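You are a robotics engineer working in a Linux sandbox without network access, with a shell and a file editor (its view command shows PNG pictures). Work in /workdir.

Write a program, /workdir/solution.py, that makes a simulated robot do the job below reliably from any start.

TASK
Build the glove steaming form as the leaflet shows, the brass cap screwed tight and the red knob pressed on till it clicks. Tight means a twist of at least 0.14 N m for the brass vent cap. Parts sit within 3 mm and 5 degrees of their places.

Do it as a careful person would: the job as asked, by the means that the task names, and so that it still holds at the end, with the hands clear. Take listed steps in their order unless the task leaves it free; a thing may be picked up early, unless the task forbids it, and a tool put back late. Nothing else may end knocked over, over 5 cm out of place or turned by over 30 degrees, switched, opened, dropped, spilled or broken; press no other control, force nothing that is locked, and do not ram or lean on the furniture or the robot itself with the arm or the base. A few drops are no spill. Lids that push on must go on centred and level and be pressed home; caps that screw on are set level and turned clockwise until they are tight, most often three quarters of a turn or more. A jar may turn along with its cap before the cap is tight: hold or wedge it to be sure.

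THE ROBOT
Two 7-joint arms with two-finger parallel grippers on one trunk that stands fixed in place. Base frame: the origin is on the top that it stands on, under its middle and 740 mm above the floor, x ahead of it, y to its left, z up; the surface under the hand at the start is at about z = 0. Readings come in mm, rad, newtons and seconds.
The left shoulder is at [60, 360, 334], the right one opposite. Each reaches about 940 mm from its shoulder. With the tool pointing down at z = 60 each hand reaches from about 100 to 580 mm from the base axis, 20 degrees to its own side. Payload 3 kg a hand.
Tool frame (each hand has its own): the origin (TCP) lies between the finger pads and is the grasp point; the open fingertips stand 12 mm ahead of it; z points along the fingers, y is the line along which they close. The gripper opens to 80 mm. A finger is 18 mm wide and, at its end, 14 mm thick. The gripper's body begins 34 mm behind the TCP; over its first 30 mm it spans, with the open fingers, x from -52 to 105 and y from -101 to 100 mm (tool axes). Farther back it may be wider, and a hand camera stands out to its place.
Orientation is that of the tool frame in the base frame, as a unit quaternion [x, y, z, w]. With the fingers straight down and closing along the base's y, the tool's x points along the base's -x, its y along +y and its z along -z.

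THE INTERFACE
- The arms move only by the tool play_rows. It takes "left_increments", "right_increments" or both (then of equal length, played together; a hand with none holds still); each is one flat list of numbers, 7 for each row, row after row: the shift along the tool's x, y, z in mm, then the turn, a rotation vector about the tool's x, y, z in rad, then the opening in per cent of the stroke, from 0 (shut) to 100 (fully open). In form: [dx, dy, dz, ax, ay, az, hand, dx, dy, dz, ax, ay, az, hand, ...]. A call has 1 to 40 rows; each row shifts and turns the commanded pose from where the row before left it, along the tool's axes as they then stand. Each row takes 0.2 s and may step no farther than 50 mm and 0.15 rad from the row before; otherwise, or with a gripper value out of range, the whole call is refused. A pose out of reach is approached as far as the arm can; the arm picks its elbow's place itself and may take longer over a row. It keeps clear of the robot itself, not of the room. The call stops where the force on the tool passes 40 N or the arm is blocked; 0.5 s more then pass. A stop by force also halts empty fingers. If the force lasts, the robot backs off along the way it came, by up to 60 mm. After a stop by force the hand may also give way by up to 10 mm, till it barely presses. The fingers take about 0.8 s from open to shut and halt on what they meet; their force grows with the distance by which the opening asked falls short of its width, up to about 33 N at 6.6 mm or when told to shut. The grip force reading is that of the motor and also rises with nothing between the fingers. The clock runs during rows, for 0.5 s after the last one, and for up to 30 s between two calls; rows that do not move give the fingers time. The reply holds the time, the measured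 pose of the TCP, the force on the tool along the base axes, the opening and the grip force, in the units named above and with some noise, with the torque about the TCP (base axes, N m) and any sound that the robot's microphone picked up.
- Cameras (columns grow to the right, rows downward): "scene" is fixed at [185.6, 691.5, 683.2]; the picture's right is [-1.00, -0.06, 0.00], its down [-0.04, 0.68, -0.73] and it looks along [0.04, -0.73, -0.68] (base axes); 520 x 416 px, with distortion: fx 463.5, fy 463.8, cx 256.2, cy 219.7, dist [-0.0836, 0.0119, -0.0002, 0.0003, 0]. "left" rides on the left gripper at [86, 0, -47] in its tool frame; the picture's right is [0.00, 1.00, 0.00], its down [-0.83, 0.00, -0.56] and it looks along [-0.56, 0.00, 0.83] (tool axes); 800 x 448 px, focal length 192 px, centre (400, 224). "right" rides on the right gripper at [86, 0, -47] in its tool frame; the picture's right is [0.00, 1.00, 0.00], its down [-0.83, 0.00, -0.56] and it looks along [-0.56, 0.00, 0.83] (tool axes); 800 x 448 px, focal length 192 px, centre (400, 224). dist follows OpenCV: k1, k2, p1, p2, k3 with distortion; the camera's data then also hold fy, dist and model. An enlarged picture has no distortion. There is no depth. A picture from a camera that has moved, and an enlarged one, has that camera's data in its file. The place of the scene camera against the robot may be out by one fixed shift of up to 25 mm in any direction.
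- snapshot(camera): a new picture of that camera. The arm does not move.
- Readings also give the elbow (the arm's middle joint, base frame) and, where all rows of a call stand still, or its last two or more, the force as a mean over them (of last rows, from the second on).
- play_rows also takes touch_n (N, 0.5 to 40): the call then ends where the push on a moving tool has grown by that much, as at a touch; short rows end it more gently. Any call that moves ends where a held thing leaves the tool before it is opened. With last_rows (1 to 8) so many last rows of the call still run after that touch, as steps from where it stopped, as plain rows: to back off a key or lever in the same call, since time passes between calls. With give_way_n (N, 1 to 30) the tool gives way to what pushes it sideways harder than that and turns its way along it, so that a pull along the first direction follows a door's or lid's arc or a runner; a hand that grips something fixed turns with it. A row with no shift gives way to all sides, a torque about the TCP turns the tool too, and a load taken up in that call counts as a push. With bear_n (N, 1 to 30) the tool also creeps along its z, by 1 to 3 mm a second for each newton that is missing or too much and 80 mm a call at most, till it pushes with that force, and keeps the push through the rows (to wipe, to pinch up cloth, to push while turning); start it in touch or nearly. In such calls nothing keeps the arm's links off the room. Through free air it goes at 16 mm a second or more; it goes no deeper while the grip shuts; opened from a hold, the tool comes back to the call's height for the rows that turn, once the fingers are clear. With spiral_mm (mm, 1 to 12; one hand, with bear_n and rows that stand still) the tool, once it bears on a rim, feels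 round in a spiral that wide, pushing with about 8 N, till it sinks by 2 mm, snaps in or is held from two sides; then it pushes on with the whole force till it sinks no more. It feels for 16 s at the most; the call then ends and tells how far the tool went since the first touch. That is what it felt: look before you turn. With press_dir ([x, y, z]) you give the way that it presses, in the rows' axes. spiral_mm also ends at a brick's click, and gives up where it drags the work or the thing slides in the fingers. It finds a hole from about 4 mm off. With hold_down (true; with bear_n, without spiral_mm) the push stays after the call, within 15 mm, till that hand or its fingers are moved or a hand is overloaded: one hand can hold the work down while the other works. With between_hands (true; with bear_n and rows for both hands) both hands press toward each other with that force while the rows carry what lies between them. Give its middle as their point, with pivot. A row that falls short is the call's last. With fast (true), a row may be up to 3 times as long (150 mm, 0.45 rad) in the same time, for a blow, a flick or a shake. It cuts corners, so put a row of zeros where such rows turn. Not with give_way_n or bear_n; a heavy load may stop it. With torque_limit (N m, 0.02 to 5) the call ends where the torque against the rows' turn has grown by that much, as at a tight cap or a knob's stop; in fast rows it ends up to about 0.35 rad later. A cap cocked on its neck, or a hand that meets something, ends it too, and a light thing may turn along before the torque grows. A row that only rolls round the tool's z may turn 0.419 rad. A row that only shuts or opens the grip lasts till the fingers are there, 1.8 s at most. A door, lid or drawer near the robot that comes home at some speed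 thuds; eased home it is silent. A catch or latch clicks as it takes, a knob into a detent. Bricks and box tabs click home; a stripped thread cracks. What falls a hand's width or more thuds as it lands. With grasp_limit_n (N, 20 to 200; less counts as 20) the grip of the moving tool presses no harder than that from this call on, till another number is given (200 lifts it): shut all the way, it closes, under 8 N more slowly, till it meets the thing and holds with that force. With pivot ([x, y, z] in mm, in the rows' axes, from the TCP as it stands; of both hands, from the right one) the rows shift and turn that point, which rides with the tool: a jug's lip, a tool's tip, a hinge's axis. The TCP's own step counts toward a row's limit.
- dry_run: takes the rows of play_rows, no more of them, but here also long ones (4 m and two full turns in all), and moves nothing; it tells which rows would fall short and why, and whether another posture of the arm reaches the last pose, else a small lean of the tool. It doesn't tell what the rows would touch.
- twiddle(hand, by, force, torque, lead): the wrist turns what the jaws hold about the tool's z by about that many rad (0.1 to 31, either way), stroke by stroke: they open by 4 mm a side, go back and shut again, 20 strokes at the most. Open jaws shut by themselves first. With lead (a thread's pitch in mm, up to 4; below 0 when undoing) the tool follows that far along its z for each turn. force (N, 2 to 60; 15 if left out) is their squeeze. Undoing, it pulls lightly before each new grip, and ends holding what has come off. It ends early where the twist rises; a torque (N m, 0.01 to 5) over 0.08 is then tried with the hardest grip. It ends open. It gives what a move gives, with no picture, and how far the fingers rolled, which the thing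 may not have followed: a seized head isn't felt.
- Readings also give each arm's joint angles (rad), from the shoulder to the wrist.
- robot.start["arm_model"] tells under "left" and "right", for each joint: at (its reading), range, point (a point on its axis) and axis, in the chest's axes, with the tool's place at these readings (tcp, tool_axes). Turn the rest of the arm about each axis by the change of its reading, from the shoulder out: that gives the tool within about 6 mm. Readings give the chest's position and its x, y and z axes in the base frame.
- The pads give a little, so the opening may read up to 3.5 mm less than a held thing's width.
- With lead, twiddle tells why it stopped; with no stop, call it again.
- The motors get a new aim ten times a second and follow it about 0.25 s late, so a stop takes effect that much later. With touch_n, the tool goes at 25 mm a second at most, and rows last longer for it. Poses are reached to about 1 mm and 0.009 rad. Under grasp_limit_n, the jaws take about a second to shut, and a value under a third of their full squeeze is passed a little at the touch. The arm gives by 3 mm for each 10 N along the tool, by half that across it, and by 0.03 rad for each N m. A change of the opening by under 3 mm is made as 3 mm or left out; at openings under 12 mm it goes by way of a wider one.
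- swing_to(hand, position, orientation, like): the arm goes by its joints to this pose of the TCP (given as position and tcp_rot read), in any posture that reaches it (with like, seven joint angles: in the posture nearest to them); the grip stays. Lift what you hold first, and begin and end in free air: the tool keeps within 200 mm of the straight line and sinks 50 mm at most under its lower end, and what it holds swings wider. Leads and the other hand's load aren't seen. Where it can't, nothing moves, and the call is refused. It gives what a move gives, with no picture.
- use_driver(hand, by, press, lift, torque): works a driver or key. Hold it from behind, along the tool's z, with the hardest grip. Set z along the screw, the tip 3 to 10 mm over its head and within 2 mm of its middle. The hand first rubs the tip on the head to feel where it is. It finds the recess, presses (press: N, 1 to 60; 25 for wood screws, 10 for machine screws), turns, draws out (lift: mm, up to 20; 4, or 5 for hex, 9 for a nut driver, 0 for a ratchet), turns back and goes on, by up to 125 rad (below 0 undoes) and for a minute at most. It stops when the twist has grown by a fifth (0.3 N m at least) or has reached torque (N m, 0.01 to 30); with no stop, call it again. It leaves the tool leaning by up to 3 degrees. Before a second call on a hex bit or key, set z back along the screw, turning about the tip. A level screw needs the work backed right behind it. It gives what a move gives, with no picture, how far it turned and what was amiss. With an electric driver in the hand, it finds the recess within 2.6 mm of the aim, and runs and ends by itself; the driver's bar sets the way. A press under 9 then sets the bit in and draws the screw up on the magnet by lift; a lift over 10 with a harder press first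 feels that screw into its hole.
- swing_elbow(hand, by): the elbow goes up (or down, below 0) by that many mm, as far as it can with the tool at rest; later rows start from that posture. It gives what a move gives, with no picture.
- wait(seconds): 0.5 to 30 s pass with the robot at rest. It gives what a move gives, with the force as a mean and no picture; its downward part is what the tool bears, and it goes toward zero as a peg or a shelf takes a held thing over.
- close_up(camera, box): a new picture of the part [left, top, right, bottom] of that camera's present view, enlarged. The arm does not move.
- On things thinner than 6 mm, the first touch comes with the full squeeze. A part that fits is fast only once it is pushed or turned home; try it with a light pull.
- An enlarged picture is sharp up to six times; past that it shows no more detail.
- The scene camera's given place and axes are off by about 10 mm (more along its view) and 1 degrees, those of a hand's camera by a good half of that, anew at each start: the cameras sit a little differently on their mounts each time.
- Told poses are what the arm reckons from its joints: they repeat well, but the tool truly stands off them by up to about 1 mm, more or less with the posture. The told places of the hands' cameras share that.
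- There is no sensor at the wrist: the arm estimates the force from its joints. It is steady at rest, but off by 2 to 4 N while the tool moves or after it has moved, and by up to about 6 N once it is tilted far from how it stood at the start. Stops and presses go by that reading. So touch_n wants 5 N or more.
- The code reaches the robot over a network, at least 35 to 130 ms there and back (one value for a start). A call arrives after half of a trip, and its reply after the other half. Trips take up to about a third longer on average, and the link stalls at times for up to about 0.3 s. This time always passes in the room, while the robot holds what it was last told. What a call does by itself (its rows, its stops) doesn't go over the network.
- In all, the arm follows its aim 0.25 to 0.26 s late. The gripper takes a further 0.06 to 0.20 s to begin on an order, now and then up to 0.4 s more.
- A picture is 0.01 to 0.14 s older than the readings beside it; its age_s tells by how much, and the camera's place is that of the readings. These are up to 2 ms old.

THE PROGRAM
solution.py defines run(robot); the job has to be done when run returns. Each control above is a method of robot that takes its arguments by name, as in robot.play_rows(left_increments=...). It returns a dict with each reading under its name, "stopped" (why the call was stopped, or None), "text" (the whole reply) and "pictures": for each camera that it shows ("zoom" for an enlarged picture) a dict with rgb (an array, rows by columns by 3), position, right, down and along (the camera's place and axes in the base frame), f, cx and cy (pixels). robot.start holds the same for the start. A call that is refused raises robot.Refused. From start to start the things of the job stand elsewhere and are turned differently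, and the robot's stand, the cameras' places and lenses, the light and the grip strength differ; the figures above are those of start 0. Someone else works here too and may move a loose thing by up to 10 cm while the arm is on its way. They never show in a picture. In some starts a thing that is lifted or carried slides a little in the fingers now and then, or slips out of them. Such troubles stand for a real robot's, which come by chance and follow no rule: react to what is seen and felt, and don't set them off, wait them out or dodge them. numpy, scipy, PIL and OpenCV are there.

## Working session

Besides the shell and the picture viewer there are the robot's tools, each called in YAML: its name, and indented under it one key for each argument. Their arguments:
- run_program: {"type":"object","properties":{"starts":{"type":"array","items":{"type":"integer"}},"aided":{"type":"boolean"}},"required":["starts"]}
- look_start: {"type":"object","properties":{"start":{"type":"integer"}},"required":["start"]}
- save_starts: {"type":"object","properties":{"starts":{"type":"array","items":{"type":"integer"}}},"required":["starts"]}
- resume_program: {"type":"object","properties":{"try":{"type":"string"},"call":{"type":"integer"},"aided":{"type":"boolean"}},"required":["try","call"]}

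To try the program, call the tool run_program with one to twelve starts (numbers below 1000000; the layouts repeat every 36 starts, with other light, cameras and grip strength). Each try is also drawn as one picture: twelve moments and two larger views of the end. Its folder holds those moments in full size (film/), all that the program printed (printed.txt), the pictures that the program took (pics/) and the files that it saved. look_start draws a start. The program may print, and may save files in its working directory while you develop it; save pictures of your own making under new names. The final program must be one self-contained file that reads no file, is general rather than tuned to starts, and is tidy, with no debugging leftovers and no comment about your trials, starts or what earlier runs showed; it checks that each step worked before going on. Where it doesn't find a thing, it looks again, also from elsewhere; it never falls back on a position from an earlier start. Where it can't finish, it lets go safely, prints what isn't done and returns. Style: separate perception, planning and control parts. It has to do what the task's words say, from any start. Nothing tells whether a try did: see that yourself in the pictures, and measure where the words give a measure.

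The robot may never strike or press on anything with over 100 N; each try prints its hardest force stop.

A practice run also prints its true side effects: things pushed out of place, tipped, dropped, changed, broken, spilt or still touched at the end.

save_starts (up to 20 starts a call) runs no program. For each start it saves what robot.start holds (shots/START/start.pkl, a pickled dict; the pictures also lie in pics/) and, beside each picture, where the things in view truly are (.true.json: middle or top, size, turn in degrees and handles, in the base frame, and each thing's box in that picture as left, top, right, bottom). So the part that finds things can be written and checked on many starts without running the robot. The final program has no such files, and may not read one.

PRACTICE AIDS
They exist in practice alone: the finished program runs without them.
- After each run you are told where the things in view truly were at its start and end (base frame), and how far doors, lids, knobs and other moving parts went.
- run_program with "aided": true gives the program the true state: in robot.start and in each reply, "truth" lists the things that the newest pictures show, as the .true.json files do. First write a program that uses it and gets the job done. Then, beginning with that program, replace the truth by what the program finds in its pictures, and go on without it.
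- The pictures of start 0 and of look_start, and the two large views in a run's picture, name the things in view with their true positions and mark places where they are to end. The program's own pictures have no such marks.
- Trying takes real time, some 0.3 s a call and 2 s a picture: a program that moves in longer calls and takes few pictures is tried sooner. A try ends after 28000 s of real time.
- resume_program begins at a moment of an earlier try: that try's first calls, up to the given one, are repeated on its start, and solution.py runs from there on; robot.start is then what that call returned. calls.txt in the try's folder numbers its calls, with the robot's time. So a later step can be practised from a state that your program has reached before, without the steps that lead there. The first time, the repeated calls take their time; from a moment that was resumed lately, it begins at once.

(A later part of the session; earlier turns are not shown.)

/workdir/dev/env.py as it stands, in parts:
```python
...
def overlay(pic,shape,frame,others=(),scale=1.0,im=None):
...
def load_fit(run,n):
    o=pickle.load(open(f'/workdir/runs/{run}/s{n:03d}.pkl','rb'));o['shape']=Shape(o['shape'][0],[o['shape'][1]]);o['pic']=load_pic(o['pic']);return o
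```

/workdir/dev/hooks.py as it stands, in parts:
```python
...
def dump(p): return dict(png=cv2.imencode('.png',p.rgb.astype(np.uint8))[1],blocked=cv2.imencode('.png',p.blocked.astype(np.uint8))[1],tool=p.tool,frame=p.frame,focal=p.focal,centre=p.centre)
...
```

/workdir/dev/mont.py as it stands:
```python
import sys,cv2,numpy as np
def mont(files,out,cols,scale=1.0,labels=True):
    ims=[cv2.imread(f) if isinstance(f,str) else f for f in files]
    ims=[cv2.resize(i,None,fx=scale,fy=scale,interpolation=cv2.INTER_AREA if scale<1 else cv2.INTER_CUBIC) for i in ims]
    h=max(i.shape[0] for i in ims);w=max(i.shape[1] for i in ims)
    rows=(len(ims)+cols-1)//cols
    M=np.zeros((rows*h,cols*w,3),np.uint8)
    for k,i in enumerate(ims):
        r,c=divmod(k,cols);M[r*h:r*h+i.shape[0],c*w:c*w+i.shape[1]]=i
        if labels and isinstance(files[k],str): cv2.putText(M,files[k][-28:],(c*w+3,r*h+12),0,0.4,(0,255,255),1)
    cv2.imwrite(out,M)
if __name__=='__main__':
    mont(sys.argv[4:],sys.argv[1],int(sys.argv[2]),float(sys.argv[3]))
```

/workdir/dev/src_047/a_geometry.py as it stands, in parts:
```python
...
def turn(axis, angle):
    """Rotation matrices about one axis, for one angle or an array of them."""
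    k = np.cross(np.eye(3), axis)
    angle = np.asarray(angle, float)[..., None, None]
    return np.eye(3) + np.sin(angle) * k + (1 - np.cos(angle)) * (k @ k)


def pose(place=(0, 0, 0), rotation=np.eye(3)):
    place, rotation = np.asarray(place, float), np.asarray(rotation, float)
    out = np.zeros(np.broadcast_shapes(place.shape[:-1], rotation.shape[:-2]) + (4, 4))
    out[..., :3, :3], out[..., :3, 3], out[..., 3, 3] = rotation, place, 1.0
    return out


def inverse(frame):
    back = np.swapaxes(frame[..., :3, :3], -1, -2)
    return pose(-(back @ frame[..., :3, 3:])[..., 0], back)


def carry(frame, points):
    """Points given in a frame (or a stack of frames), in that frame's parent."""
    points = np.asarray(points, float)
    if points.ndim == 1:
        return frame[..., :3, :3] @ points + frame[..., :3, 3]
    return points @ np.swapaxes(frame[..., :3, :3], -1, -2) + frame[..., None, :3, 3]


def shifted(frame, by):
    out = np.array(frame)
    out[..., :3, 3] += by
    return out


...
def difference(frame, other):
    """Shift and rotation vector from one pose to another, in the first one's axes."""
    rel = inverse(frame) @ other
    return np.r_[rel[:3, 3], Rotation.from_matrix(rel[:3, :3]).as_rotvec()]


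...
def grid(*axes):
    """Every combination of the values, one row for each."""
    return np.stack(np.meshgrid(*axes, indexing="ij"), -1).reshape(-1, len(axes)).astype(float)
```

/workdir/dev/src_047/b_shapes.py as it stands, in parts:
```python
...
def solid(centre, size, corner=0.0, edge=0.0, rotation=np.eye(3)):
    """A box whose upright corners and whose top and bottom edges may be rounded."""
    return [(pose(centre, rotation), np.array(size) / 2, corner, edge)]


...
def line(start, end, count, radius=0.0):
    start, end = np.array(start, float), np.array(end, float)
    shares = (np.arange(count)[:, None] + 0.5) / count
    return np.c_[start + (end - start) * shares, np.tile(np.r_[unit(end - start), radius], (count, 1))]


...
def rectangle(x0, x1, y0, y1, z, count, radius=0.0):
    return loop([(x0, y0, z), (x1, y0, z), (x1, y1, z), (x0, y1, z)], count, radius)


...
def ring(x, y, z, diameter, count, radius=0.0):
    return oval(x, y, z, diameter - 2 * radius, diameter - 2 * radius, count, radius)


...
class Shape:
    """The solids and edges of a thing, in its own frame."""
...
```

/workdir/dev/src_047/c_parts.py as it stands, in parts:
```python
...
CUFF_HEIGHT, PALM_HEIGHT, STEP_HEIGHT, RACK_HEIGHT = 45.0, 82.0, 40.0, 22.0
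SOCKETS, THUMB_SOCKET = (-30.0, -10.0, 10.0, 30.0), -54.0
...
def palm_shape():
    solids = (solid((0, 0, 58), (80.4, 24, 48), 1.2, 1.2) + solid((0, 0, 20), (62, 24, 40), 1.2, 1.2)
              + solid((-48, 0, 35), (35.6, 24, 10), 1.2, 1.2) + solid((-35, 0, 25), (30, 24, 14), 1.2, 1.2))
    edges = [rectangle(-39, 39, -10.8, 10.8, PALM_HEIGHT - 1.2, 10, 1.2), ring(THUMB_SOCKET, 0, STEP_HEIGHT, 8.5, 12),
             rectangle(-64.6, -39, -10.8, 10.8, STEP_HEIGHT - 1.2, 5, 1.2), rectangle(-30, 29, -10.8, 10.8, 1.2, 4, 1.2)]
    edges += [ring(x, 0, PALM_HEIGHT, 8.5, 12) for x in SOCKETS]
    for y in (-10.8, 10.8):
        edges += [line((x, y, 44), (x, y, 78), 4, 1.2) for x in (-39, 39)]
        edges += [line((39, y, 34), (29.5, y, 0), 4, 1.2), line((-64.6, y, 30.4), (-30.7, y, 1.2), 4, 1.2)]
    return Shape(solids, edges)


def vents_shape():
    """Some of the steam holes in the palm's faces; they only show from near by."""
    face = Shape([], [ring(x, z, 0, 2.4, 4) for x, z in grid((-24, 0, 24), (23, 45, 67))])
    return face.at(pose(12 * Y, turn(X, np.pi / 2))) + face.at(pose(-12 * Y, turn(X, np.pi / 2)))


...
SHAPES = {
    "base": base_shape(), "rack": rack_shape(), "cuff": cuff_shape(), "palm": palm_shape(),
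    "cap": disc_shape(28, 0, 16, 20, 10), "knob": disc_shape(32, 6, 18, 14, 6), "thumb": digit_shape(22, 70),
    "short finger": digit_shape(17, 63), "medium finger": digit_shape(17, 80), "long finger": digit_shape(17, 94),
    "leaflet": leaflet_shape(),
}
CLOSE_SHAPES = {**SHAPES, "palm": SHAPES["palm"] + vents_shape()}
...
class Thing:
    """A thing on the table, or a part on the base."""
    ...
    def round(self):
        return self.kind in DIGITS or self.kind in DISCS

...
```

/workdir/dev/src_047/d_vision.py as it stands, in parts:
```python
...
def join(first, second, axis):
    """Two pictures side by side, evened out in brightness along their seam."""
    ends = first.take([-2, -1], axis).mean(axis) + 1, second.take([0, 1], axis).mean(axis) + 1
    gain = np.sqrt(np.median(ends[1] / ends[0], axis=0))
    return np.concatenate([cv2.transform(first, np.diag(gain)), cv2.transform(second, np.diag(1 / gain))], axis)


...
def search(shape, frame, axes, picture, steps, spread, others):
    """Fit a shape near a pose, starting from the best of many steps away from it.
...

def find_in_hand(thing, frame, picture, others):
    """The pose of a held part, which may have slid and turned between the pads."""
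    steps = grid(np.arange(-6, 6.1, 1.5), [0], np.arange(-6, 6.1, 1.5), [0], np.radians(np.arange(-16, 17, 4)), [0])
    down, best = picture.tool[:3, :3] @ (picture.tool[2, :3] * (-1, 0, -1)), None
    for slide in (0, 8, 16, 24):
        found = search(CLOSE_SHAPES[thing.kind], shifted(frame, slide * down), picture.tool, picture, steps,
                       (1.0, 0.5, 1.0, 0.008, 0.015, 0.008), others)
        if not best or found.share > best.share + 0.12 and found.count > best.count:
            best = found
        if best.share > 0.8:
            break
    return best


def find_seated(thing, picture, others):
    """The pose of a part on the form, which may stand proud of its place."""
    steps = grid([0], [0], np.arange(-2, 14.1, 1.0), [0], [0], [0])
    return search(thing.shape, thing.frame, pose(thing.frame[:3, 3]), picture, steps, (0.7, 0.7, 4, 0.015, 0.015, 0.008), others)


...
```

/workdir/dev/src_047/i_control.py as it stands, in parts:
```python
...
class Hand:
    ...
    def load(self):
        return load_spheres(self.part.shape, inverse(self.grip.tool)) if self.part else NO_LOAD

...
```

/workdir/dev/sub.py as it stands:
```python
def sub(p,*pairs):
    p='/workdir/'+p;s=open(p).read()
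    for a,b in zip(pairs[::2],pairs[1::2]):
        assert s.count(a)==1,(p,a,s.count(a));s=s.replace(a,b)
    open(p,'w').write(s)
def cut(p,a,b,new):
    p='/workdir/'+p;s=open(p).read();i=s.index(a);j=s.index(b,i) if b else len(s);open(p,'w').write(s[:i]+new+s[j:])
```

View /workdir/dev/m.png

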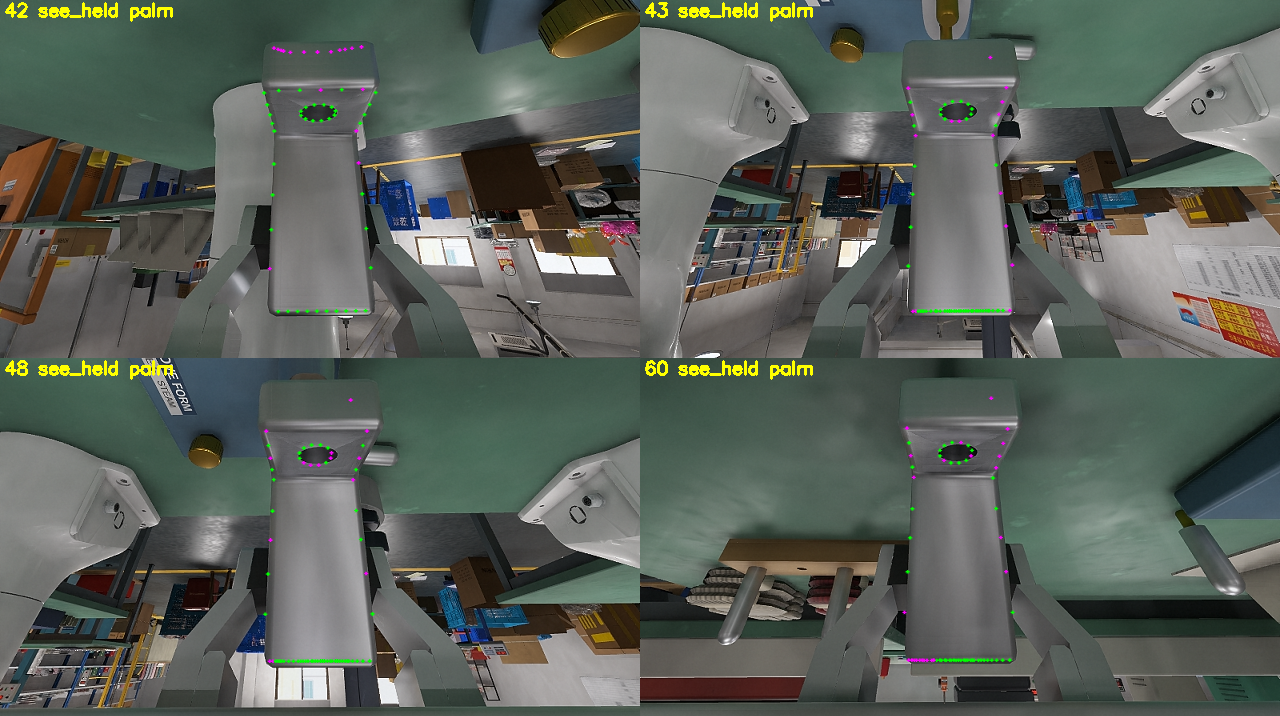

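```bash
cd /workdir; cat src/b_shapes.py; cat dev/env.py; cat dev/t_hold.py | head -30; ls runs/*/s*.pkl | wc -l
```

```text
# =============================================================================
# Shapes: solids (for clearance and hiding) and edges (for seeing)
# =============================================================================


def solid(centre, size, corner=0.0, edge=0.0, rotation=np.eye(3)):
    """A box whose upright corners and whose top and bottom edges may be rounded."""
    return [(pose(centre, rotation), np.array(size) / 2, corner, edge)]


def rod(x, y, low, high, diameter, edge=0.0):
    return solid((x, y, (low + high) / 2), (diameter, diameter, high - low), diameter / 2, edge)


def placed(frame, solids):
    return [(frame @ f, *rest) for f, *rest in solids]


def distance(solids, points, reach=np.inf):
    """Signed distance from each point to the nearest solid, where that is less than reach."""
    flat = points.reshape(-1, 3)
    out = np.full(len(flat), reach, float)
    if not len(flat):
        return out.reshape(points.shape[:-1])
    columns = np.ascontiguousarray(flat.T)
    low, high = columns.min(1), columns.max(1)
    for frame, half, corner, edge in solids:
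        centre, extent = frame[:3, 3], np.abs(frame[:3, :3]) @ half + reach
        if np.any(centre - extent > high) or np.any(centre + extent < low):
            continue
        near = np.flatnonzero(np.abs(columns[2] - centre[2]) < extent[2])
        for axis in (1, 0):
            near = near[np.abs(columns[axis, near] - centre[axis]) < extent[axis]]
        local = np.abs((flat[near] - centre) @ frame[:3, :3]) - half
        level = _outside(local[:, 0] + corner, local[:, 1] + corner) - corner
        out[near] = np.minimum(out[near], _outside(level + edge, local[:, 2] + edge) - edge)
    return out.reshape(points.shape[:-1])


def _outside(a, b):
    return np.hypot(np.maximum(a, 0), np.maximum(b, 0)) + np.minimum(np.maximum(a, b), 0)


# An edge is a set of rows: point, tangent and the radius by which the edge is rounded.

def line(start, end, count, radius=0.0):
    start, end = np.array(start, float), np.array(end, float)
    shares = (np.arange(count)[:, None] + 0.5) / count
    return np.c_[start + (end - start) * shares, np.tile(np.r_[unit(end - start), radius], (count, 1))]


def loop(corners, count, radius=0.0):
    return np.vstack([line(a, b, count, radius) for a, b in zip(corners, np.roll(corners, -1, 0))])


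def rectangle(x0, x1, y0, y1, z, count, radius=0.0):
    return loop([(x0, y0, z), (x1, y0, z), (x1, y1, z), (x0, y1, z)], count, radius)


def oval(x, y, z, length, width, count, radius=0.0, power=2.0):
    angles = (np.arange(count) + 0.5) * 2 * np.pi / count

    def at(a):
        span = (np.abs(np.cos(a)) ** power + np.abs(np.sin(a)) ** power) ** (-1 / power)
        return np.c_[x + span * np.cos(a) * length / 2, y + span * np.sin(a) * width / 2, np.full(count, z)]

    return np.c_[at(angles), unit(at(angles + 0.01) - at(angles - 0.01)), np.full(count, radius)]


def ring(x, y, z, diameter, count, radius=0.0):
    return oval(x, y, z, diameter - 2 * radius, diameter - 2 * radius, count, radius)


def ball(centre, diameter, count):
    k = np.arange(count) + 0.5
    height, angle = k / count, k * 2.39996
    level = np.sqrt(1 - height ** 2)
    return np.c_[np.tile(centre, (count, 1)), level * np.cos(angle), level * np.sin(angle), height,
                 np.full(count, diameter / 2)]


class Shape:
    """The solids and edges of a thing, in its own frame."""

    def __init__(self, solids, edges):
        self.solids, self.edges = solids, np.vstack(edges)

    @property
    def height(self):
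        return max(frame[2, 3] + half[2] for frame, half, _, _ in self.solids)

    @property
    def middle(self):
        return (self.edges[:, :3].min(0) + self.edges[:, :3].max(0)) / 2

    def at(self, frame):
        edges = np.c_[carry(frame, self.edges[:, :3]), self.edges[:, 3:6] @ frame[:3, :3].T, self.edges[:, 6]]
        return Shape(placed(frame, self.solids), [edges])

    def __add__(self, other):
        return Shape(self.solids + other.solids, [self.edges, other.edges])

    def rims(self, eye):
        """Each edge as the eye sees it: two sides of a rounded one."""
        rounded = np.flatnonzero(self.edges[:, 6] > 0)
        edges = self.edges[np.r_[:len(self.edges), rounded]]
        sides = np.r_[np.ones(len(self.edges)), -np.ones(len(rounded))][:, None]
        centres, tangents, radii = edges[:, :3], edges[:, 3:6], edges[:, 6:]
        sight = eye - centres
        across = sight - tangents * np.sum(sight * tangents, 1, keepdims=True)
        lean = radii / np.maximum(np.linalg.norm(across, axis=1, keepdims=True), 1.1 * radii + 1e-6)
        normals = sides * unit(np.cross(tangents, sight)) * np.sqrt(1 - lean ** 2) + unit(across) * lean
        return centres + radii * normals, tangents

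    def in_sight(self, points, eye, others=()):
        """Which points are hidden neither by the shape itself nor by the other solids."""
        steps = np.r_[0.0, 0.8, 1.6, 3, 5, 8:50:4, 52:130:7, 132:260:10]
        rays = points[:, None] + unit(eye - points)[:, None] * steps[:, None]
        inside = steps < np.linalg.norm(eye - points, axis=1, keepdims=True) - 25
        seen = np.all((distance(self.solids, rays, 1.0) > -0.25) | ~inside, 1)
        return seen & np.all((distance(others, rays, 2.0) > 1.0) | ~inside, 1)

import sys,glob,pickle,time,os
sys.path.insert(0,'/workdir/dev')
for _f in sorted(glob.glob('/workdir/src/*.py')): exec(compile(open(_f).read(),_f,'exec'))
from mont import mont
np.set_printoptions(precision=2,suppress=True,linewidth=170)
def overlay(pic,shape,frame,others=(),scale=1.0,im=None):
    if im is None: im=cv2.resize(pic.rgb[...,::-1].astype(np.uint8),None,fx=scale,fy=scale,interpolation=cv2.INTER_CUBIC)
    pts,tan=visible_edges(shape,frame,pic,others)
    if not len(pts): return im
    px,n=pic.across(carry(frame,pts),tan@frame[:3,:3].T)
    d,w=find_edges(pic,px,n,2)
    for p,dd,ww in zip(px,d,w):
        cv2.circle(im,tuple(np.round(((p+.5)*scale-.5)*8).astype(int)),10,(0,255,0) if abs(dd)<1.3 and ww>.3 else (255,0,255),-1,cv2.LINE_AA,3)
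    return im
def load_pic(d):
    p=Picture.__new__(Picture);rgb=cv2.imdecode(d['png'],1)
    Picture.__init__(p,dict(right=X,down=Y,along=Z,f=d['focal'],cx=d['centre'][0]+.5,cy=d['centre'][1]+.5,rgb=rgb),np.zeros(3),np.eye(4));p.tool,p.frame=d['tool'],d['frame']
    if 'blocked' in d: p.blocked=cv2.imdecode(d['blocked'],0)>0
    return p
def load_fit(run,n):
    o=pickle.load(open(f'/workdir/runs/{run}/s{n:03d}.pkl','rb'));o['shape']=Shape(o['shape'][0],[o['shape'][1]]);o['pic']=load_pic(o['pic']);return o
exec(open('/workdir/dev/env.py').read())
o=load_fit('024_start0',73);f=find_in_hand(Thing('long finger',o['frame']),o['frame'],o['pic'],o['others']);print(f.share,f.count,(f.frame-o['frame'])[:3,3])
6083
```

```bash
cd /workdir; cat > dev/t_inhand.py <<'E'
# python dev/t_inhand.py list : all in-hand fits with a jump
import sys;A=sys.argv[1:]
exec(open('/workdir/dev/env.py').read())
rows=[]
for f in sorted(glob.glob('/workdir/runs/0[2-9]*/s[0-9]*.pkl')):
    o=pickle.load(open(f,'rb'))
    if not isinstance(o,dict) or o.get('who')!='see_held': continue
    tool=o['pic']['tool'];d=difference(inverse(tool)@o['frame'],inverse(tool)@o['found'])
    a=inverse(tool)@o['frame'];b=inverse(tool)@o['found'];m=difference(np.eye(4),b@inverse(a))
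    rows.append((f,o['kind'],o['share'],m*[1,1,1,57.3,57.3,57.3],tool[2,:3]))
pickle.dump(rows,open('/tmp/inhand.pkl','wb'))
print(len(rows))
for f,k,s,m,up in rows:
    if np.linalg.norm(m[:3])>2.5 or np.linalg.norm(m[3:])>4: print(f[14:-4],k,f'{s:.2f}',m.round(1),'up',up.round(1))
E
OMP_NUM_THREADS=1 python dev/t_inhand.py | cut -c1-150
```

```text
Traceback (most recent call last):
  File "/workdir/dev/t_inhand.py", line 10, in <module>
    rows.append((f,o['kind'],o['share'],m*[1,1,1,57.3,57.3,57.3],tool[2,:3]))
                   ~^^^^^^^^
KeyError: 'kind'
```

```bash
cd /workdir; sed -i "s/o.get('who')!='see_held'/o.get('who')!='see_held' or 'kind' not in o/" dev/t_inhand.py; OMP_NUM_THREADS=1 python dev/t_inhand.py | cut -c1-150
```

```text
1664
025_start9/s020 cuff 0.78 [-3.1  0.1  0.4 -0.1 -4.   0.1] up [-0.5 -0.  -0.9]
026_start13/s009 cap 0.84 [ 0.6 -0.1  0.2  0.3  4.7 -0.2] up [-0.6 -0.  -0.8]
026_start13/s010 cap 0.90 [-1.9  0.1  2.6  0.1 -0.2 -0.1] up [ 0.  0. -1.]
026_start13/s011 cap 0.77 [ 0.3 -0.1  4.8  0.1 -0.3 -0. ] up [-0.6  0.  -0.8]
026_start13/s016 cap 0.70 [ 0.7  0.2 -0.5 -0.1 -5.7  0. ] up [-0.6  0.  -0.8]
026_start13/s050 palm 0.90 [-0.4  0.1 23.8 -0.6 -0.1  0.1] up [-0.  0. -1.]
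026_start20/s020 cuff 0.84 [-4.3  0.   3.3  0.2  1.7 -0.1] up [-0.5  0.  -0.9]
026_start20/s021 cuff 0.78 [-6.1  0.   2.8 -0.2 -0.3  0.1] up [-0.5  0.  -0.8]
027_start0/s005 cap 0.75 [ -4.3  -0.6   6.3   0.1 -15.6   0.1] up [ 0.8 -0.  -0.6]
027_start15/s022 cap 0.96 [-6.3 -1.   3.6  0.2 -0.2  0.2] up [ 0.8  0.  -0.6]
027_start35/s019 cuff 0.99 [-1.5 -0.   3.4 -0.   0.5  0. ] up [ 0.7 -0.  -0.7]
027_start35/s060 medium finger 0.91 [ 0.4  0.6 24.8 -0.5  0.1 -0. ] up [-0. -0. -1.]
033_start41/s046 cuff 0.88 [-4.3 -0.1  3.1  0.1  0.1 -0. ] up [-0.5  0.  -0.9]
033_start61/s049 knob 0.88 [-0.3  0.1  3.2 -0.  -0.  -0. ] up [ 0.  0. -1.]
033_start63/s032 cuff 0.97 [ 0.3  0.   3.5  0.3 -1.1 -0.3] up [ 0.3 -0.  -1. ]
033_start70/s056 cuff 0.96 [-3.4  0.  10.4  0.1  2.6 -0.2] up [ 0.  0. -1.]
041_start109/s031 cuff 1.00 [-7.9  0.   3.5  0.   1.1 -0. ] up [ 0.9  0.  -0.5]
041_start111/s041 cuff 1.00 [-1.2 -0.3  3.1 -0.3 -0.8  0.4] up [ 0.7  0.  -0.7]
041_start111/s076 short finger 0.76 [-20.9  -0.5  12.4   0.1  -0.    0.1] up [ 0.9 -0.  -0.5]
041_start111/s082 short finger 0.66 [-6.8 -0.2  4.2  0.1  0.2  0.1] up [ 0.9  0.  -0.5]
041_start116/s055 cuff 0.90 [-0.2  0.1  5.4  0.2 -0.1  0. ] up [-0. -0. -1.]
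042_start55/s043 short finger 0.67 [-6.4  0.1  5.   0.  -0.1  0. ] up [ 0.8  0.  -0.6]
044_start51/s017 cap 0.93 [-4.5  0.   2.6 -0.   0.3 -0. ] up [ 0.8 -0.  -0.6]
044_start51/s073 palm 0.49 [-6.4 -0.1 -1.5 -0.2  8.2 -0.2] up [ 0.  0. -1.]
044_start51/s075 palm 0.54 [-13.8   0.1   5.1  -0.4  13.6   0.2] up [ 0.9 -0.3 -0.1]
047_start145/s043 palm 0.75 [ -2.1  -0.1  -6.5   0.1 -12.3   0.1] up [-0.5  0.  -0.9]
047_start145/s071 palm 0.75 [-4.  -0.2  1.4  0.1  0.2 -0.2] up [-0.3 -0.  -1. ]
047_start145/s112 palm 0.63 [ 2.3 -0.   4.1  0.1  0.5 -0. ] up [-0.3 -0.  -0.9]
047_start145/s126 thumb 0.93 [-3.1  0.1  1.6 -0.  -0.3  0. ] up [-0.5  0.  -0.9]
047_start148/s054 medium finger 0.95 [-0.4  0.4 22.6 -0.1 -0.3 -0. ] up [ 0.  0. -1.]
047_start149/s032 thumb 0.93 [-2.6 -0.1  1.4  0.  -0.2 -0. ] up [-0.5 -0.  -0.9]
047_start150/s012 knob 0.76 [-2.9 -0.1  3.2  0.   0.4  0. ] up [ 0.3 -0.  -1. ]
047_start150/s019 cuff 0.88 [-0.9  0.   2.6 -0.1  0.5  0.1] up [-0.  0. -1.]
047_start159/s015 cap 0.92 [-5.9  0.3  3.7 -0.  -0.  -0. ] up [ 0.8  0.  -0.6]
047_start161/s033 cuff 0.96 [-6.2  0.1  4.5 -0.  -0.3  0.1] up [ 0.9 -0.  -0.5]
```

```bash
cd /workdir; cat > dev/t_inhand2.py <<'E'
# python dev/t_inhand2.py PART/NPARTS [kind]: refit stored in-hand pictures from slid starts
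import sys;A=sys.argv[1:]
exec(open('/workdir/dev/env.py').read())
import collections
rows=pickle.load(open('/tmp/inhand.pkl','rb'));rows=[r for r in rows if r[0][14:17]>='033' and '044_start51' not in r[0]]
rng=np.random.default_rng(1);by=collections.defaultdict(list)
for r in rows: by[r[1]].append(r)
sel=[]
for k,v in sorted(by.items()):
    if len(A)>1 and k not in A[1:]: continue
    idx=rng.permutation(len(v))[:90 if k=='palm' else 25];sel+=[v[i] for i in idx]
i,n=map(int,A[0].split('/'));o42=load_fit('047_start145',42);g42=inverse(o42['pic'].tool)@o42['found']
res=collections.defaultdict(list);t0=time.process_time()
for f,k,s,m,up in sel[i::n]:
    run,num=f.split('/')[-2],int(f[-7:-4]);o=load_fit(run,num);pic=o['pic'];true=o['found']
    if run=='047_start145' and 43<=num<=111: true=pic.tool@g42
    elif run=='047_start145' and 111<num<=116: continue
    down=pic.tool[:3,:3]@(pic.tool[2,:3]*(-1,0,-1))
    for sl in (0,4,11,21):
        start=shifted(true,-sl*down)
        r=find_in_hand(Thing(k,start),start,pic,o['others']);got=r.frame if r.share>0.8*CLEAR else start
        e=np.linalg.norm(got[:3,3]-true[:3,3]);res[k,sl].append((e,r.share))
        if e>2 and '-v' in sys.argv[0:1]+[os.environ.get('V','')]: print(run,num,k,sl,f'e{e:.1f} s{r.share:.2f} was {s:.2f}',up.round(1))
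for k in sorted({k for k,_ in res}): print(k,' '.join(f"{sl}: {np.mean(np.array(res[k,sl])[:,0]>2):.2f}" for sl in (0,4,11,21)),'n',len(res[k,0]),'share',np.median(np.array(res[k,0])[:,1]).round(2))
print('cpu',time.process_time()-t0)
E
export OMP_NUM_THREADS=1 OPENBLAS_NUM_THREADS=1; (python dev/t_inhand2.py 0/2 > /tmp/a0.txt &  python dev/t_inhand2.py 1/2 > /tmp/a1.txt; wait); cat /tmp/a0.txt /tmp/a1.txt
```

```text
cap 0: 0.00 4: 0.31 11: 0.31 21: 0.38 n 13 share 0.93
cuff 0: 0.00 4: 0.08 11: 0.17 21: 0.08 n 12 share 0.89
knob 0: 0.00 4: 0.31 11: 0.38 21: 0.23 n 13 share 0.88
long finger 0: 0.00 4: 0.08 11: 0.33 21: 0.17 n 12 share 0.9
medium finger 0: 0.00 4: 0.08 11: 0.23 21: 0.08 n 13 share 0.9
palm 0: 0.26 4: 0.49 11: 0.49 21: 0.51 n 43 share 0.76
short finger 0: 0.00 4: 0.33 11: 0.33 21: 0.25 n 12 share 0.86
thumb 0: 0.00 4: 0.15 11: 0.08 21: 0.00 n 13 share 0.88
cpu 55.634976609000006
cap 0: 0.00 4: 0.25 11: 0.33 21: 0.33 n 12 share 0.94
cuff 0: 0.00 4: 0.00 11: 0.00 21: 0.00 n 13 share 0.88
knob 0: 0.00 4: 0.00 11: 0.00 21: 0.00 n 12 share 0.88
long finger 0: 0.00 4: 0.31 11: 0.31 21: 0.23 n 13 share 0.88
medium finger 0: 0.00 4: 0.17 11: 0.33 21: 0.42 n 12 share 0.88
palm 0: 0.25 4: 0.41 11: 0.43 21: 0.43 n 44 share 0.78
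short finger 0: 0.00 4: 0.46 11: 0.38 21: 0.54 n 13 share 0.85
thumb 0: 0.00 4: 0.17 11: 0.17 21: 0.25 n 12 share 0.87
cpu 57.087591845
```

```bash
cd /workdir; python - <<'E'
import sys;sys.path.insert(0,'dev')
from sub import *
sub('dev/t_inhand2.py',"e=np.linalg.norm(got[:3,3]-true[:3,3]);","d=carry(got,SHAPES[k].middle*(1,1,0))-true[:3,3]-true[:3,:3]@(SHAPES[k].middle*(1,1,0));e=max(np.linalg.norm(d[:2])*2/1.2,abs(d[2])*2/3);")
sub('src/c_parts.py',"""    edges += [ring(x, 0, PALM_HEIGHT, 8.5, 12) for x in SOCKETS]
    for y in (-10.8, 10.8):
        edges += [line((x, y, 44), (x, y, 78), 4, 1.2) for x in (-39, 39)]
""","""    edges += [ring(x, 0, PALM_HEIGHT, 8.5, 12) for x in SOCKETS] + [line((-64.6, -10.8, 30.4), (-64.6, 10.8, 30.4), 5, 1.2)]
    for y in (-10.8, 10.8):
        edges += [line((x, y, 44), (x, y, 78), 6, 1.2) for x in (-39, 39)] + [line((-64.6, y, 31), (-64.6, y, 38), 2, 1.2)]
""")
cut('src/d_vision.py','def find_in_hand','def find_seated','''def find_in_hand(thing, frame, picture, others):
    """The pose of a held part, which may have slid down between the pads or, less likely, turned or been pushed there."""
    shape, up = CLOSE_SHAPES[thing.kind], picture.tool[2, :3]
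    axes = picture.tool @ pose(rotation=turn(Y, np.arctan2(-up[0], -up[2])))
    spread, best = (0.7, 0.5, 2.0, 0.008, 0.015, 0.008), None
    steps = grid((-1.5, 0, 1.5), [0], np.arange(-3, 3.1), [0], np.radians((-3, 0, 3)), [0])
    for slide in range(0, 31, 5):
        found = search(shape, shifted(frame, slide * axes[:3, 2]), axes, picture, steps, spread, others)
        if not best or found.share > best.share + 0.08 and found.merit > best.merit:
            best = found
        if best.share > 0.87:
            return best
    steps = grid(np.arange(-6, 6.1, 1.5), [0], np.arange(-6, 6.1, 1.5), [0], np.radians(np.arange(-16, 17, 4)), [0])
    found = search(shape, best.frame, axes, picture, steps, spread, others)
    return found if found.share > best.share + 0.2 and found.merit > best.merit else best


''')
E
export OMP_NUM_THREADS=1 OPENBLAS_NUM_THREADS=1; (python dev/t_inhand2.py 0/2 > /tmp/a0.txt &  python dev/t_inhand2.py 1/2 > /tmp/a1.txt; wait); cat /tmp/a0.txt /tmp/a1.txt
```

```text
cap 0: 0.08 4: 0.08 11: 0.08 21: 0.08 n 13 share 0.93
cuff 0: 0.00 4: 0.08 11: 0.08 21: 0.08 n 12 share 0.89
knob 0: 0.00 4: 0.15 11: 0.08 21: 0.08 n 13 share 0.92
long finger 0: 0.00 4: 0.00 11: 0.00 21: 0.00 n 12 share 0.9
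medium finger 0: 0.00 4: 0.00 11: 0.00 21: 0.00 n 13 share 0.9
palm 0: 0.26 4: 0.40 11: 0.47 21: 0.47 n 43 share 0.74
short finger 0: 0.08 4: 0.25 11: 0.08 21: 0.08 n 12 share 0.86
thumb 0: 0.00 4: 0.00 11: 0.00 21: 0.08 n 13 share 0.88
cpu 106.714101075
cap 0: 0.00 4: 0.00 11: 0.08 21: 0.08 n 12 share 0.95
cuff 0: 0.00 4: 0.00 11: 0.00 21: 0.00 n 13 share 0.88
knob 0: 0.00 4: 0.08 11: 0.00 21: 0.00 n 12 share 0.87
long finger 0: 0.00 4: 0.00 11: 0.00 21: 0.08 n 13 share 0.88
medium finger 0: 0.00 4: 0.00 11: 0.08 21: 0.08 n 12 share 0.88
palm 0: 0.27 4: 0.34 11: 0.36 21: 0.36 n 44 share 0.75
short finger 0: 0.00 4: 0.23 11: 0.08 21: 0.15 n 13 share 0.85
thumb 0: 0.00 4: 0.17 11: 0.00 21: 0.00 n 12 share 0.87
cpu 116.029215934
```

```bash
cd /workdir; export OMP_NUM_THREADS=1 OPENBLAS_NUM_THREADS=1; sed -i "s/f'e{e:.1f} s/d.round(1),f'e{e:.1f} s/" dev/t_inhand2.py; (V=-v python dev/t_inhand2.py 0/2 palm > /tmp/a0.txt &  V=-v python dev/t_inhand2.py 1/2 palm > /tmp/a1.txt; wait); cat /tmp/a0.txt /tmp/a1.txt | grep -v start145 | sort | cut -c1-110| head -50;  cat /tmp/a0.txt /tmp/a1.txt | grep  start145 | sort | head -14
```

```text
041_start109 42 palm 4 [ 3.6 -0.1 -2.9] e6.0 s0.71 was 0.71 [-0.5  0.  -0.9]
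041_start115 55 palm 11 [-1.  -2.4  0.6] e4.3 s0.82 was 0.86 [ 0.5  0.  -0.9]
041_start115 55 palm 21 [-1.  -2.4  0.6] e4.3 s0.82 was 0.86 [ 0.5  0.  -0.9]
045_start116 11 palm 4 [0.2 2.1 1.4] e3.5 s0.63 was 0.55 [-0.6 -0.  -0.8]
047_start144 30 palm 11 [ 1.4  1.6 -0.1] e3.5 s0.71 was 0.70 [ 0.5 -0.  -0.9]
047_start144 30 palm 21 [ 1.3  1.4 -0.1] e3.2 s0.71 was 0.70 [ 0.5 -0.  -0.9]
cpu 54.03482732
cpu 59.835788451000006
palm 0: 0.23 4: 0.30 11: 0.32 21: 0.32 n 44 share 0.74
palm 0: 0.23 4: 0.39 11: 0.39 21: 0.39 n 44 share 0.75
047_start145 101 palm 0 [ 2.   0.2 -0.9] e3.4 s0.68 was 0.73 [-0.3  0.  -1. ]
047_start145 101 palm 11 [ 2.   0.2 -0.9] e3.4 s0.68 was 0.73 [-0.3  0.  -1. ]
047_start145 101 palm 21 [ 2.   0.2 -0.9] e3.4 s0.68 was 0.73 [-0.3  0.  -1. ]
047_start145 101 palm 4 [ 1.9  0.1 -0.2] e3.2 s0.70 was 0.73 [-0.3  0.  -1. ]
047_start145 103 palm 0 [ 2.2  0.1 -0.9] e3.6 s0.66 was 0.77 [-0.3  0.  -1. ]
047_start145 103 palm 11 [ 2.2  0.1 -0.9] e3.6 s0.66 was 0.77 [-0.3  0.  -1. ]
047_start145 103 palm 21 [ 2.2  0.1 -0.9] e3.6 s0.66 was 0.77 [-0.3  0.  -1. ]
047_start145 103 palm 4 [ 2.2  0.1 -0.9] e3.7 s0.66 was 0.77 [-0.3  0.  -1. ]
047_start145 106 palm 0 [ 0.2  0.1 -3.2] e2.1 s0.58 was 0.73 [-0.  0. -1.]
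047_start145 106 palm 11 [ 0.8 -1.8 -2.3] e3.3 s0.68 was 0.73 [-0.  0. -1.]
047_start145 106 palm 21 [ 0.8 -1.8 -2.3] e3.3 s0.68 was 0.73 [-0.  0. -1.]
047_start145 106 palm 4 [ 0.9 -1.6 -1.2] e3.0 s0.70 was 0.73 [-0.  0. -1.]
047_start145 107 palm 11 [ 2.2  0.2 -0.6] e3.7 s0.71 was 0.72 [-0.3 -0.  -0.9]
047_start145 107 palm 21 [ 2.2  0.2 -0.6] e3.7 s0.71 was 0.72 [-0.3 -0.  -0.9]
```

```bash
cd /workdir; diff -r dev/src_047 src | head -70; export OMP_NUM_THREADS=1; cat > /tmp/t145.py <<'E'
exec(open('/workdir/dev/env.py').read())
o=load_fit('047_start145',42);g=inverse(o['pic'].tool)@o['frame']
for n in (42,43,45,46,48,49):
    o=load_fit('047_start145',n);p=o['pic'];s=p.tool@g
    r=find_in_hand(Thing('palm',s),s,p,o['others']);g2=inverse(p.tool)@r.frame
    print(n,(difference(np.eye(4),g2@inverse(g))*[1,1,1,57.3,57.3,57.3]).round(1),f'{r.share:.2f}',r.count);g=g2
E
python /tmp/t145.py
```

```text
diff -r dev/src_047/c_parts.py src/c_parts.py
51c51
<     edges += [ring(x, 0, PALM_HEIGHT, 8.5, 12) for x in SOCKETS]
---
>     edges += [ring(x, 0, PALM_HEIGHT, 8.5, 12) for x in SOCKETS] + [line((-64.6, -10.8, 30.4), (-64.6, 10.8, 30.4), 5, 1.2)]
53c53
<         edges += [line((x, y, 44), (x, y, 78), 4, 1.2) for x in (-39, 39)]
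---
>         edges += [line((x, y, 44), (x, y, 78), 6, 1.2) for x in (-39, 39)] + [line((-64.6, y, 31), (-64.6, y, 38), 2, 1.2)]
diff -r dev/src_047/d_vision.py src/d_vision.py
235,241c235,242
<     """The pose of a held part, which may have slid and turned between the pads."""
<     steps = grid(np.arange(-6, 6.1, 1.5), [0], np.arange(-6, 6.1, 1.5), [0], np.radians(np.arange(-16, 17, 4)), [0])
<     down, best = picture.tool[:3, :3] @ (picture.tool[2, :3] * (-1, 0, -1)), None
<     for slide in (0, 8, 16, 24):
<         found = search(CLOSE_SHAPES[thing.kind], shifted(frame, slide * down), picture.tool, picture, steps,
<                        (1.0, 0.5, 1.0, 0.008, 0.015, 0.008), others)
<         if not best or found.share > best.share + 0.12 and found.count > best.count:
---
>     """The pose of a held part, which may have slid down between the pads or, less likely, turned or been pushed there."""
>     shape, up = CLOSE_SHAPES[thing.kind], picture.tool[2, :3]
>     axes = picture.tool @ pose(rotation=turn(Y, np.arctan2(-up[0], -up[2])))
>     spread, best = (0.7, 0.5, 2.0, 0.008, 0.015, 0.008), None
>     steps = grid((-1.5, 0, 1.5), [0], np.arange(-3, 3.1), [0], np.radians((-3, 0, 3)), [0])
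>     for slide in range(0, 31, 5):
>         found = search(shape, shifted(frame, slide * axes[:3, 2]), axes, picture, steps, spread, others)
>         if not best or found.share > best.share + 0.08 and found.merit > best.merit:
243,245c244,248
<         if best.share > 0.8:
<             break
<     return best
---
>         if best.share > 0.87:
>             return best
>     steps = grid(np.arange(-6, 6.1, 1.5), [0], np.arange(-6, 6.1, 1.5), [0], np.radians(np.arange(-16, 17, 4)), [0])
>     found = search(shape, best.frame, axes, picture, steps, spread, others)
>     return found if found.share > best.share + 0.2 and found.merit > best.merit else best
42 [-0.3  0.2  0.2  0.4  0.1 -0.1] 0.67 47
43 [ 1.5 -0.1  1.1 -0.1  2.7  0.3] 0.74 52
45 [ 0.  -0.1 -0.1 -0.1 -0.1  0.1] 0.74 51
46 [-0.1 -0.2  0.6  0.1  0.8  0.2] 0.69 50
48 [-0.  -0.  -1.  -0.  -0.5 -0.1] 0.73 51
49 [-0.1 -0.  -0.1 -0.  -0.1  0. ] 0.74 52
```

```bash
cd /workdir; export OMP_NUM_THREADS=1; cat > /tmp/t145.py <<'E'
exec(open('/workdir/dev/env.py').read())
ims=[]
for run,n,m in (('047_start145',42,42),('047_start145',43,42),('047_start144',30,30),('041_start115',55,55)):
    o=load_fit(run,m);g=inverse(o['pic'].tool)@o['frame']
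    o=load_fit(run,n);p=o['pic'];s=p.tool@g
    r=find_in_hand(Thing('palm',s),s,p,o['others'])
    ims.append(overlay(p,CLOSE_SHAPES['palm'],r.frame,o['others'],1.7)[:,450:910])
mont(ims,'/workdir/dev/m.png',4,1.0)
E
python /tmp/t145.py
```

```text
(no output)
```

View /workdir/dev/m.png

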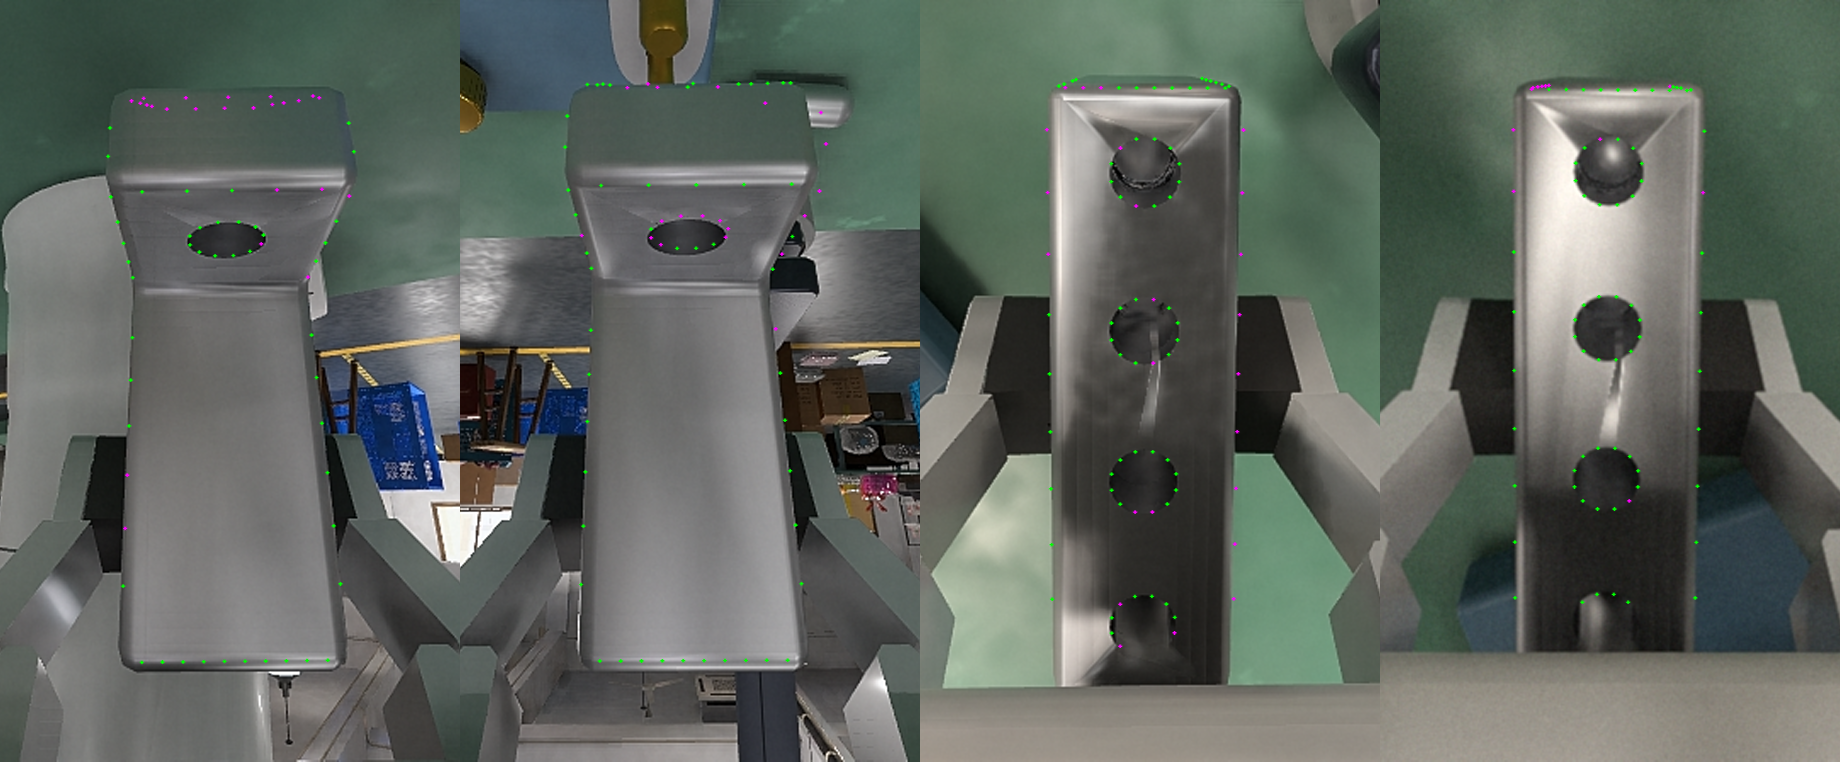

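```bash
cd /workdir; export OMP_NUM_THREADS=1 OPENBLAS_NUM_THREADS=1; cat > dev/t_palm.py <<'E'
exec(open('/workdir/dev/env.py').read())
fs=[]
for f in sorted(glob.glob('/workdir/runs/0[34]*/s[0-9]*.pkl')):
    o=pickle.load(open(f,'rb'))
    if isinstance(o,dict) and o.get('kind')=='palm' and o['share']>.6 and '044_start51' not in f and not ('047_start145' in f and int(f[-7:-4])>42): fs.append((f.split('/')[-2],int(f[-7:-4]),o['who']))
rng=np.random.default_rng(0);fs=[fs[i] for i in rng.permutation(len(fs))[:110]];O=[load_fit(a,b) for a,b,_ in fs]
import collections;print(collections.Counter(w for *_,w in fs))
def shape(p):
    r,h,zl,xe,xs,top,xf0,xf1,zk,zs=(p[k] for k in 'r h zl xe xs top xf0 xf1 zk zs'.split());y0=h-r
    solids = (solid((0, 0, 34+(top-34)/2), (2*xs, 2*h, top-34), r, r) + solid((0, 0, 20), (62, 2*h, 40), r, r)
              + solid(((xe-30)/2, 0, (zs+zl-1)/2), (-xe-30, 2*h, zs-zl+1), r, r) + solid((-35, 0, 25), (30, 2*h, 14), r, r))
    e=[rectangle(-xs+r,xs-r,-y0,y0,top-r,10,r),ring(THUMB_SOCKET,0,zs,8.5,12),rectangle(xe+r,-xs+r,-y0,y0,zs-r,5,r),rectangle(xf0,xf1,-y0,y0,r,4,r)]
    e+=[ring(x,0,top,8.5,12) for x in SOCKETS]+[line((xe+r,-y0,zl),(xe+r,y0,zl),5,r)]
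    for y in (-y0,y0):
        e+=[line((x,y,44),(x,y,78),6,r) for x in (-xs+r,xs-r)]+[line((xe+r,y,31),(xe+r,y,38),2,r),line((xs-r,y,zk),(xf1+.5,y,0),4,r),line((xe+r,y,zl),(xf0-.7,y,r),4,r)]
    return Shape(solids,e)
def score(p):
    s=shape(p);c=s+vents_shape();t=[]
    for o in O:
        ax=o['axes'];loc=inverse(ax)@o['found']
        f=fit((c if o['who']=='see_held' else s).at(loc),ax,[o['pic']],o['spread'],(4,2,2),o['others']);t.append(f.share)
    return np.mean(t)
P=dict(r=1.2,h=12,zl=30.4,xe=-65.8,xs=40.2,top=82,xf0=-30,xf1=29,zk=34,zs=40);b=score(P);print('start',b)
for rnd in range(2):
  for k,d in dict(zl=.8,h=.2,r=.5,xe=.3,xs=.2,top=.3,zs=.3,xf0=1,xf1=1,zk=2).items():
    for sg in (-1,1):
        moved=False
        while True:
            Q={**P,k:P[k]+sg*d};s=score(Q)
            if s<b+.001: break
            P,b,moved=Q,s,True
        if moved: break
  print(b,{k:round(v,2) for k,v in P.items()},flush=True)
E
time python dev/t_palm.py
```

```text
Counter({'see_held': 35, 'best': 32, 'see': 15, 'see_loose': 15, 'see_seated': 13})
start 0.7622354811243379
0.8018609477748262 {'r': 1.2, 'h': 11.8, 'zl': 29.6, 'xe': -65.8, 'xs': 40.6, 'top': 81.7, 'xf0': -30, 'xf1': 29, 'zk': 38, 'zs': 40}
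0.8018609477748262 {'r': 1.2, 'h': 11.8, 'zl': 29.6, 'xe': -65.8, 'xs': 40.6, 'top': 81.7, 'xf0': -30, 'xf1': 29, 'zk': 38, 'zs': 40}
real	0m55.364s
user	0m51.715s
sys	0m2.777s
```

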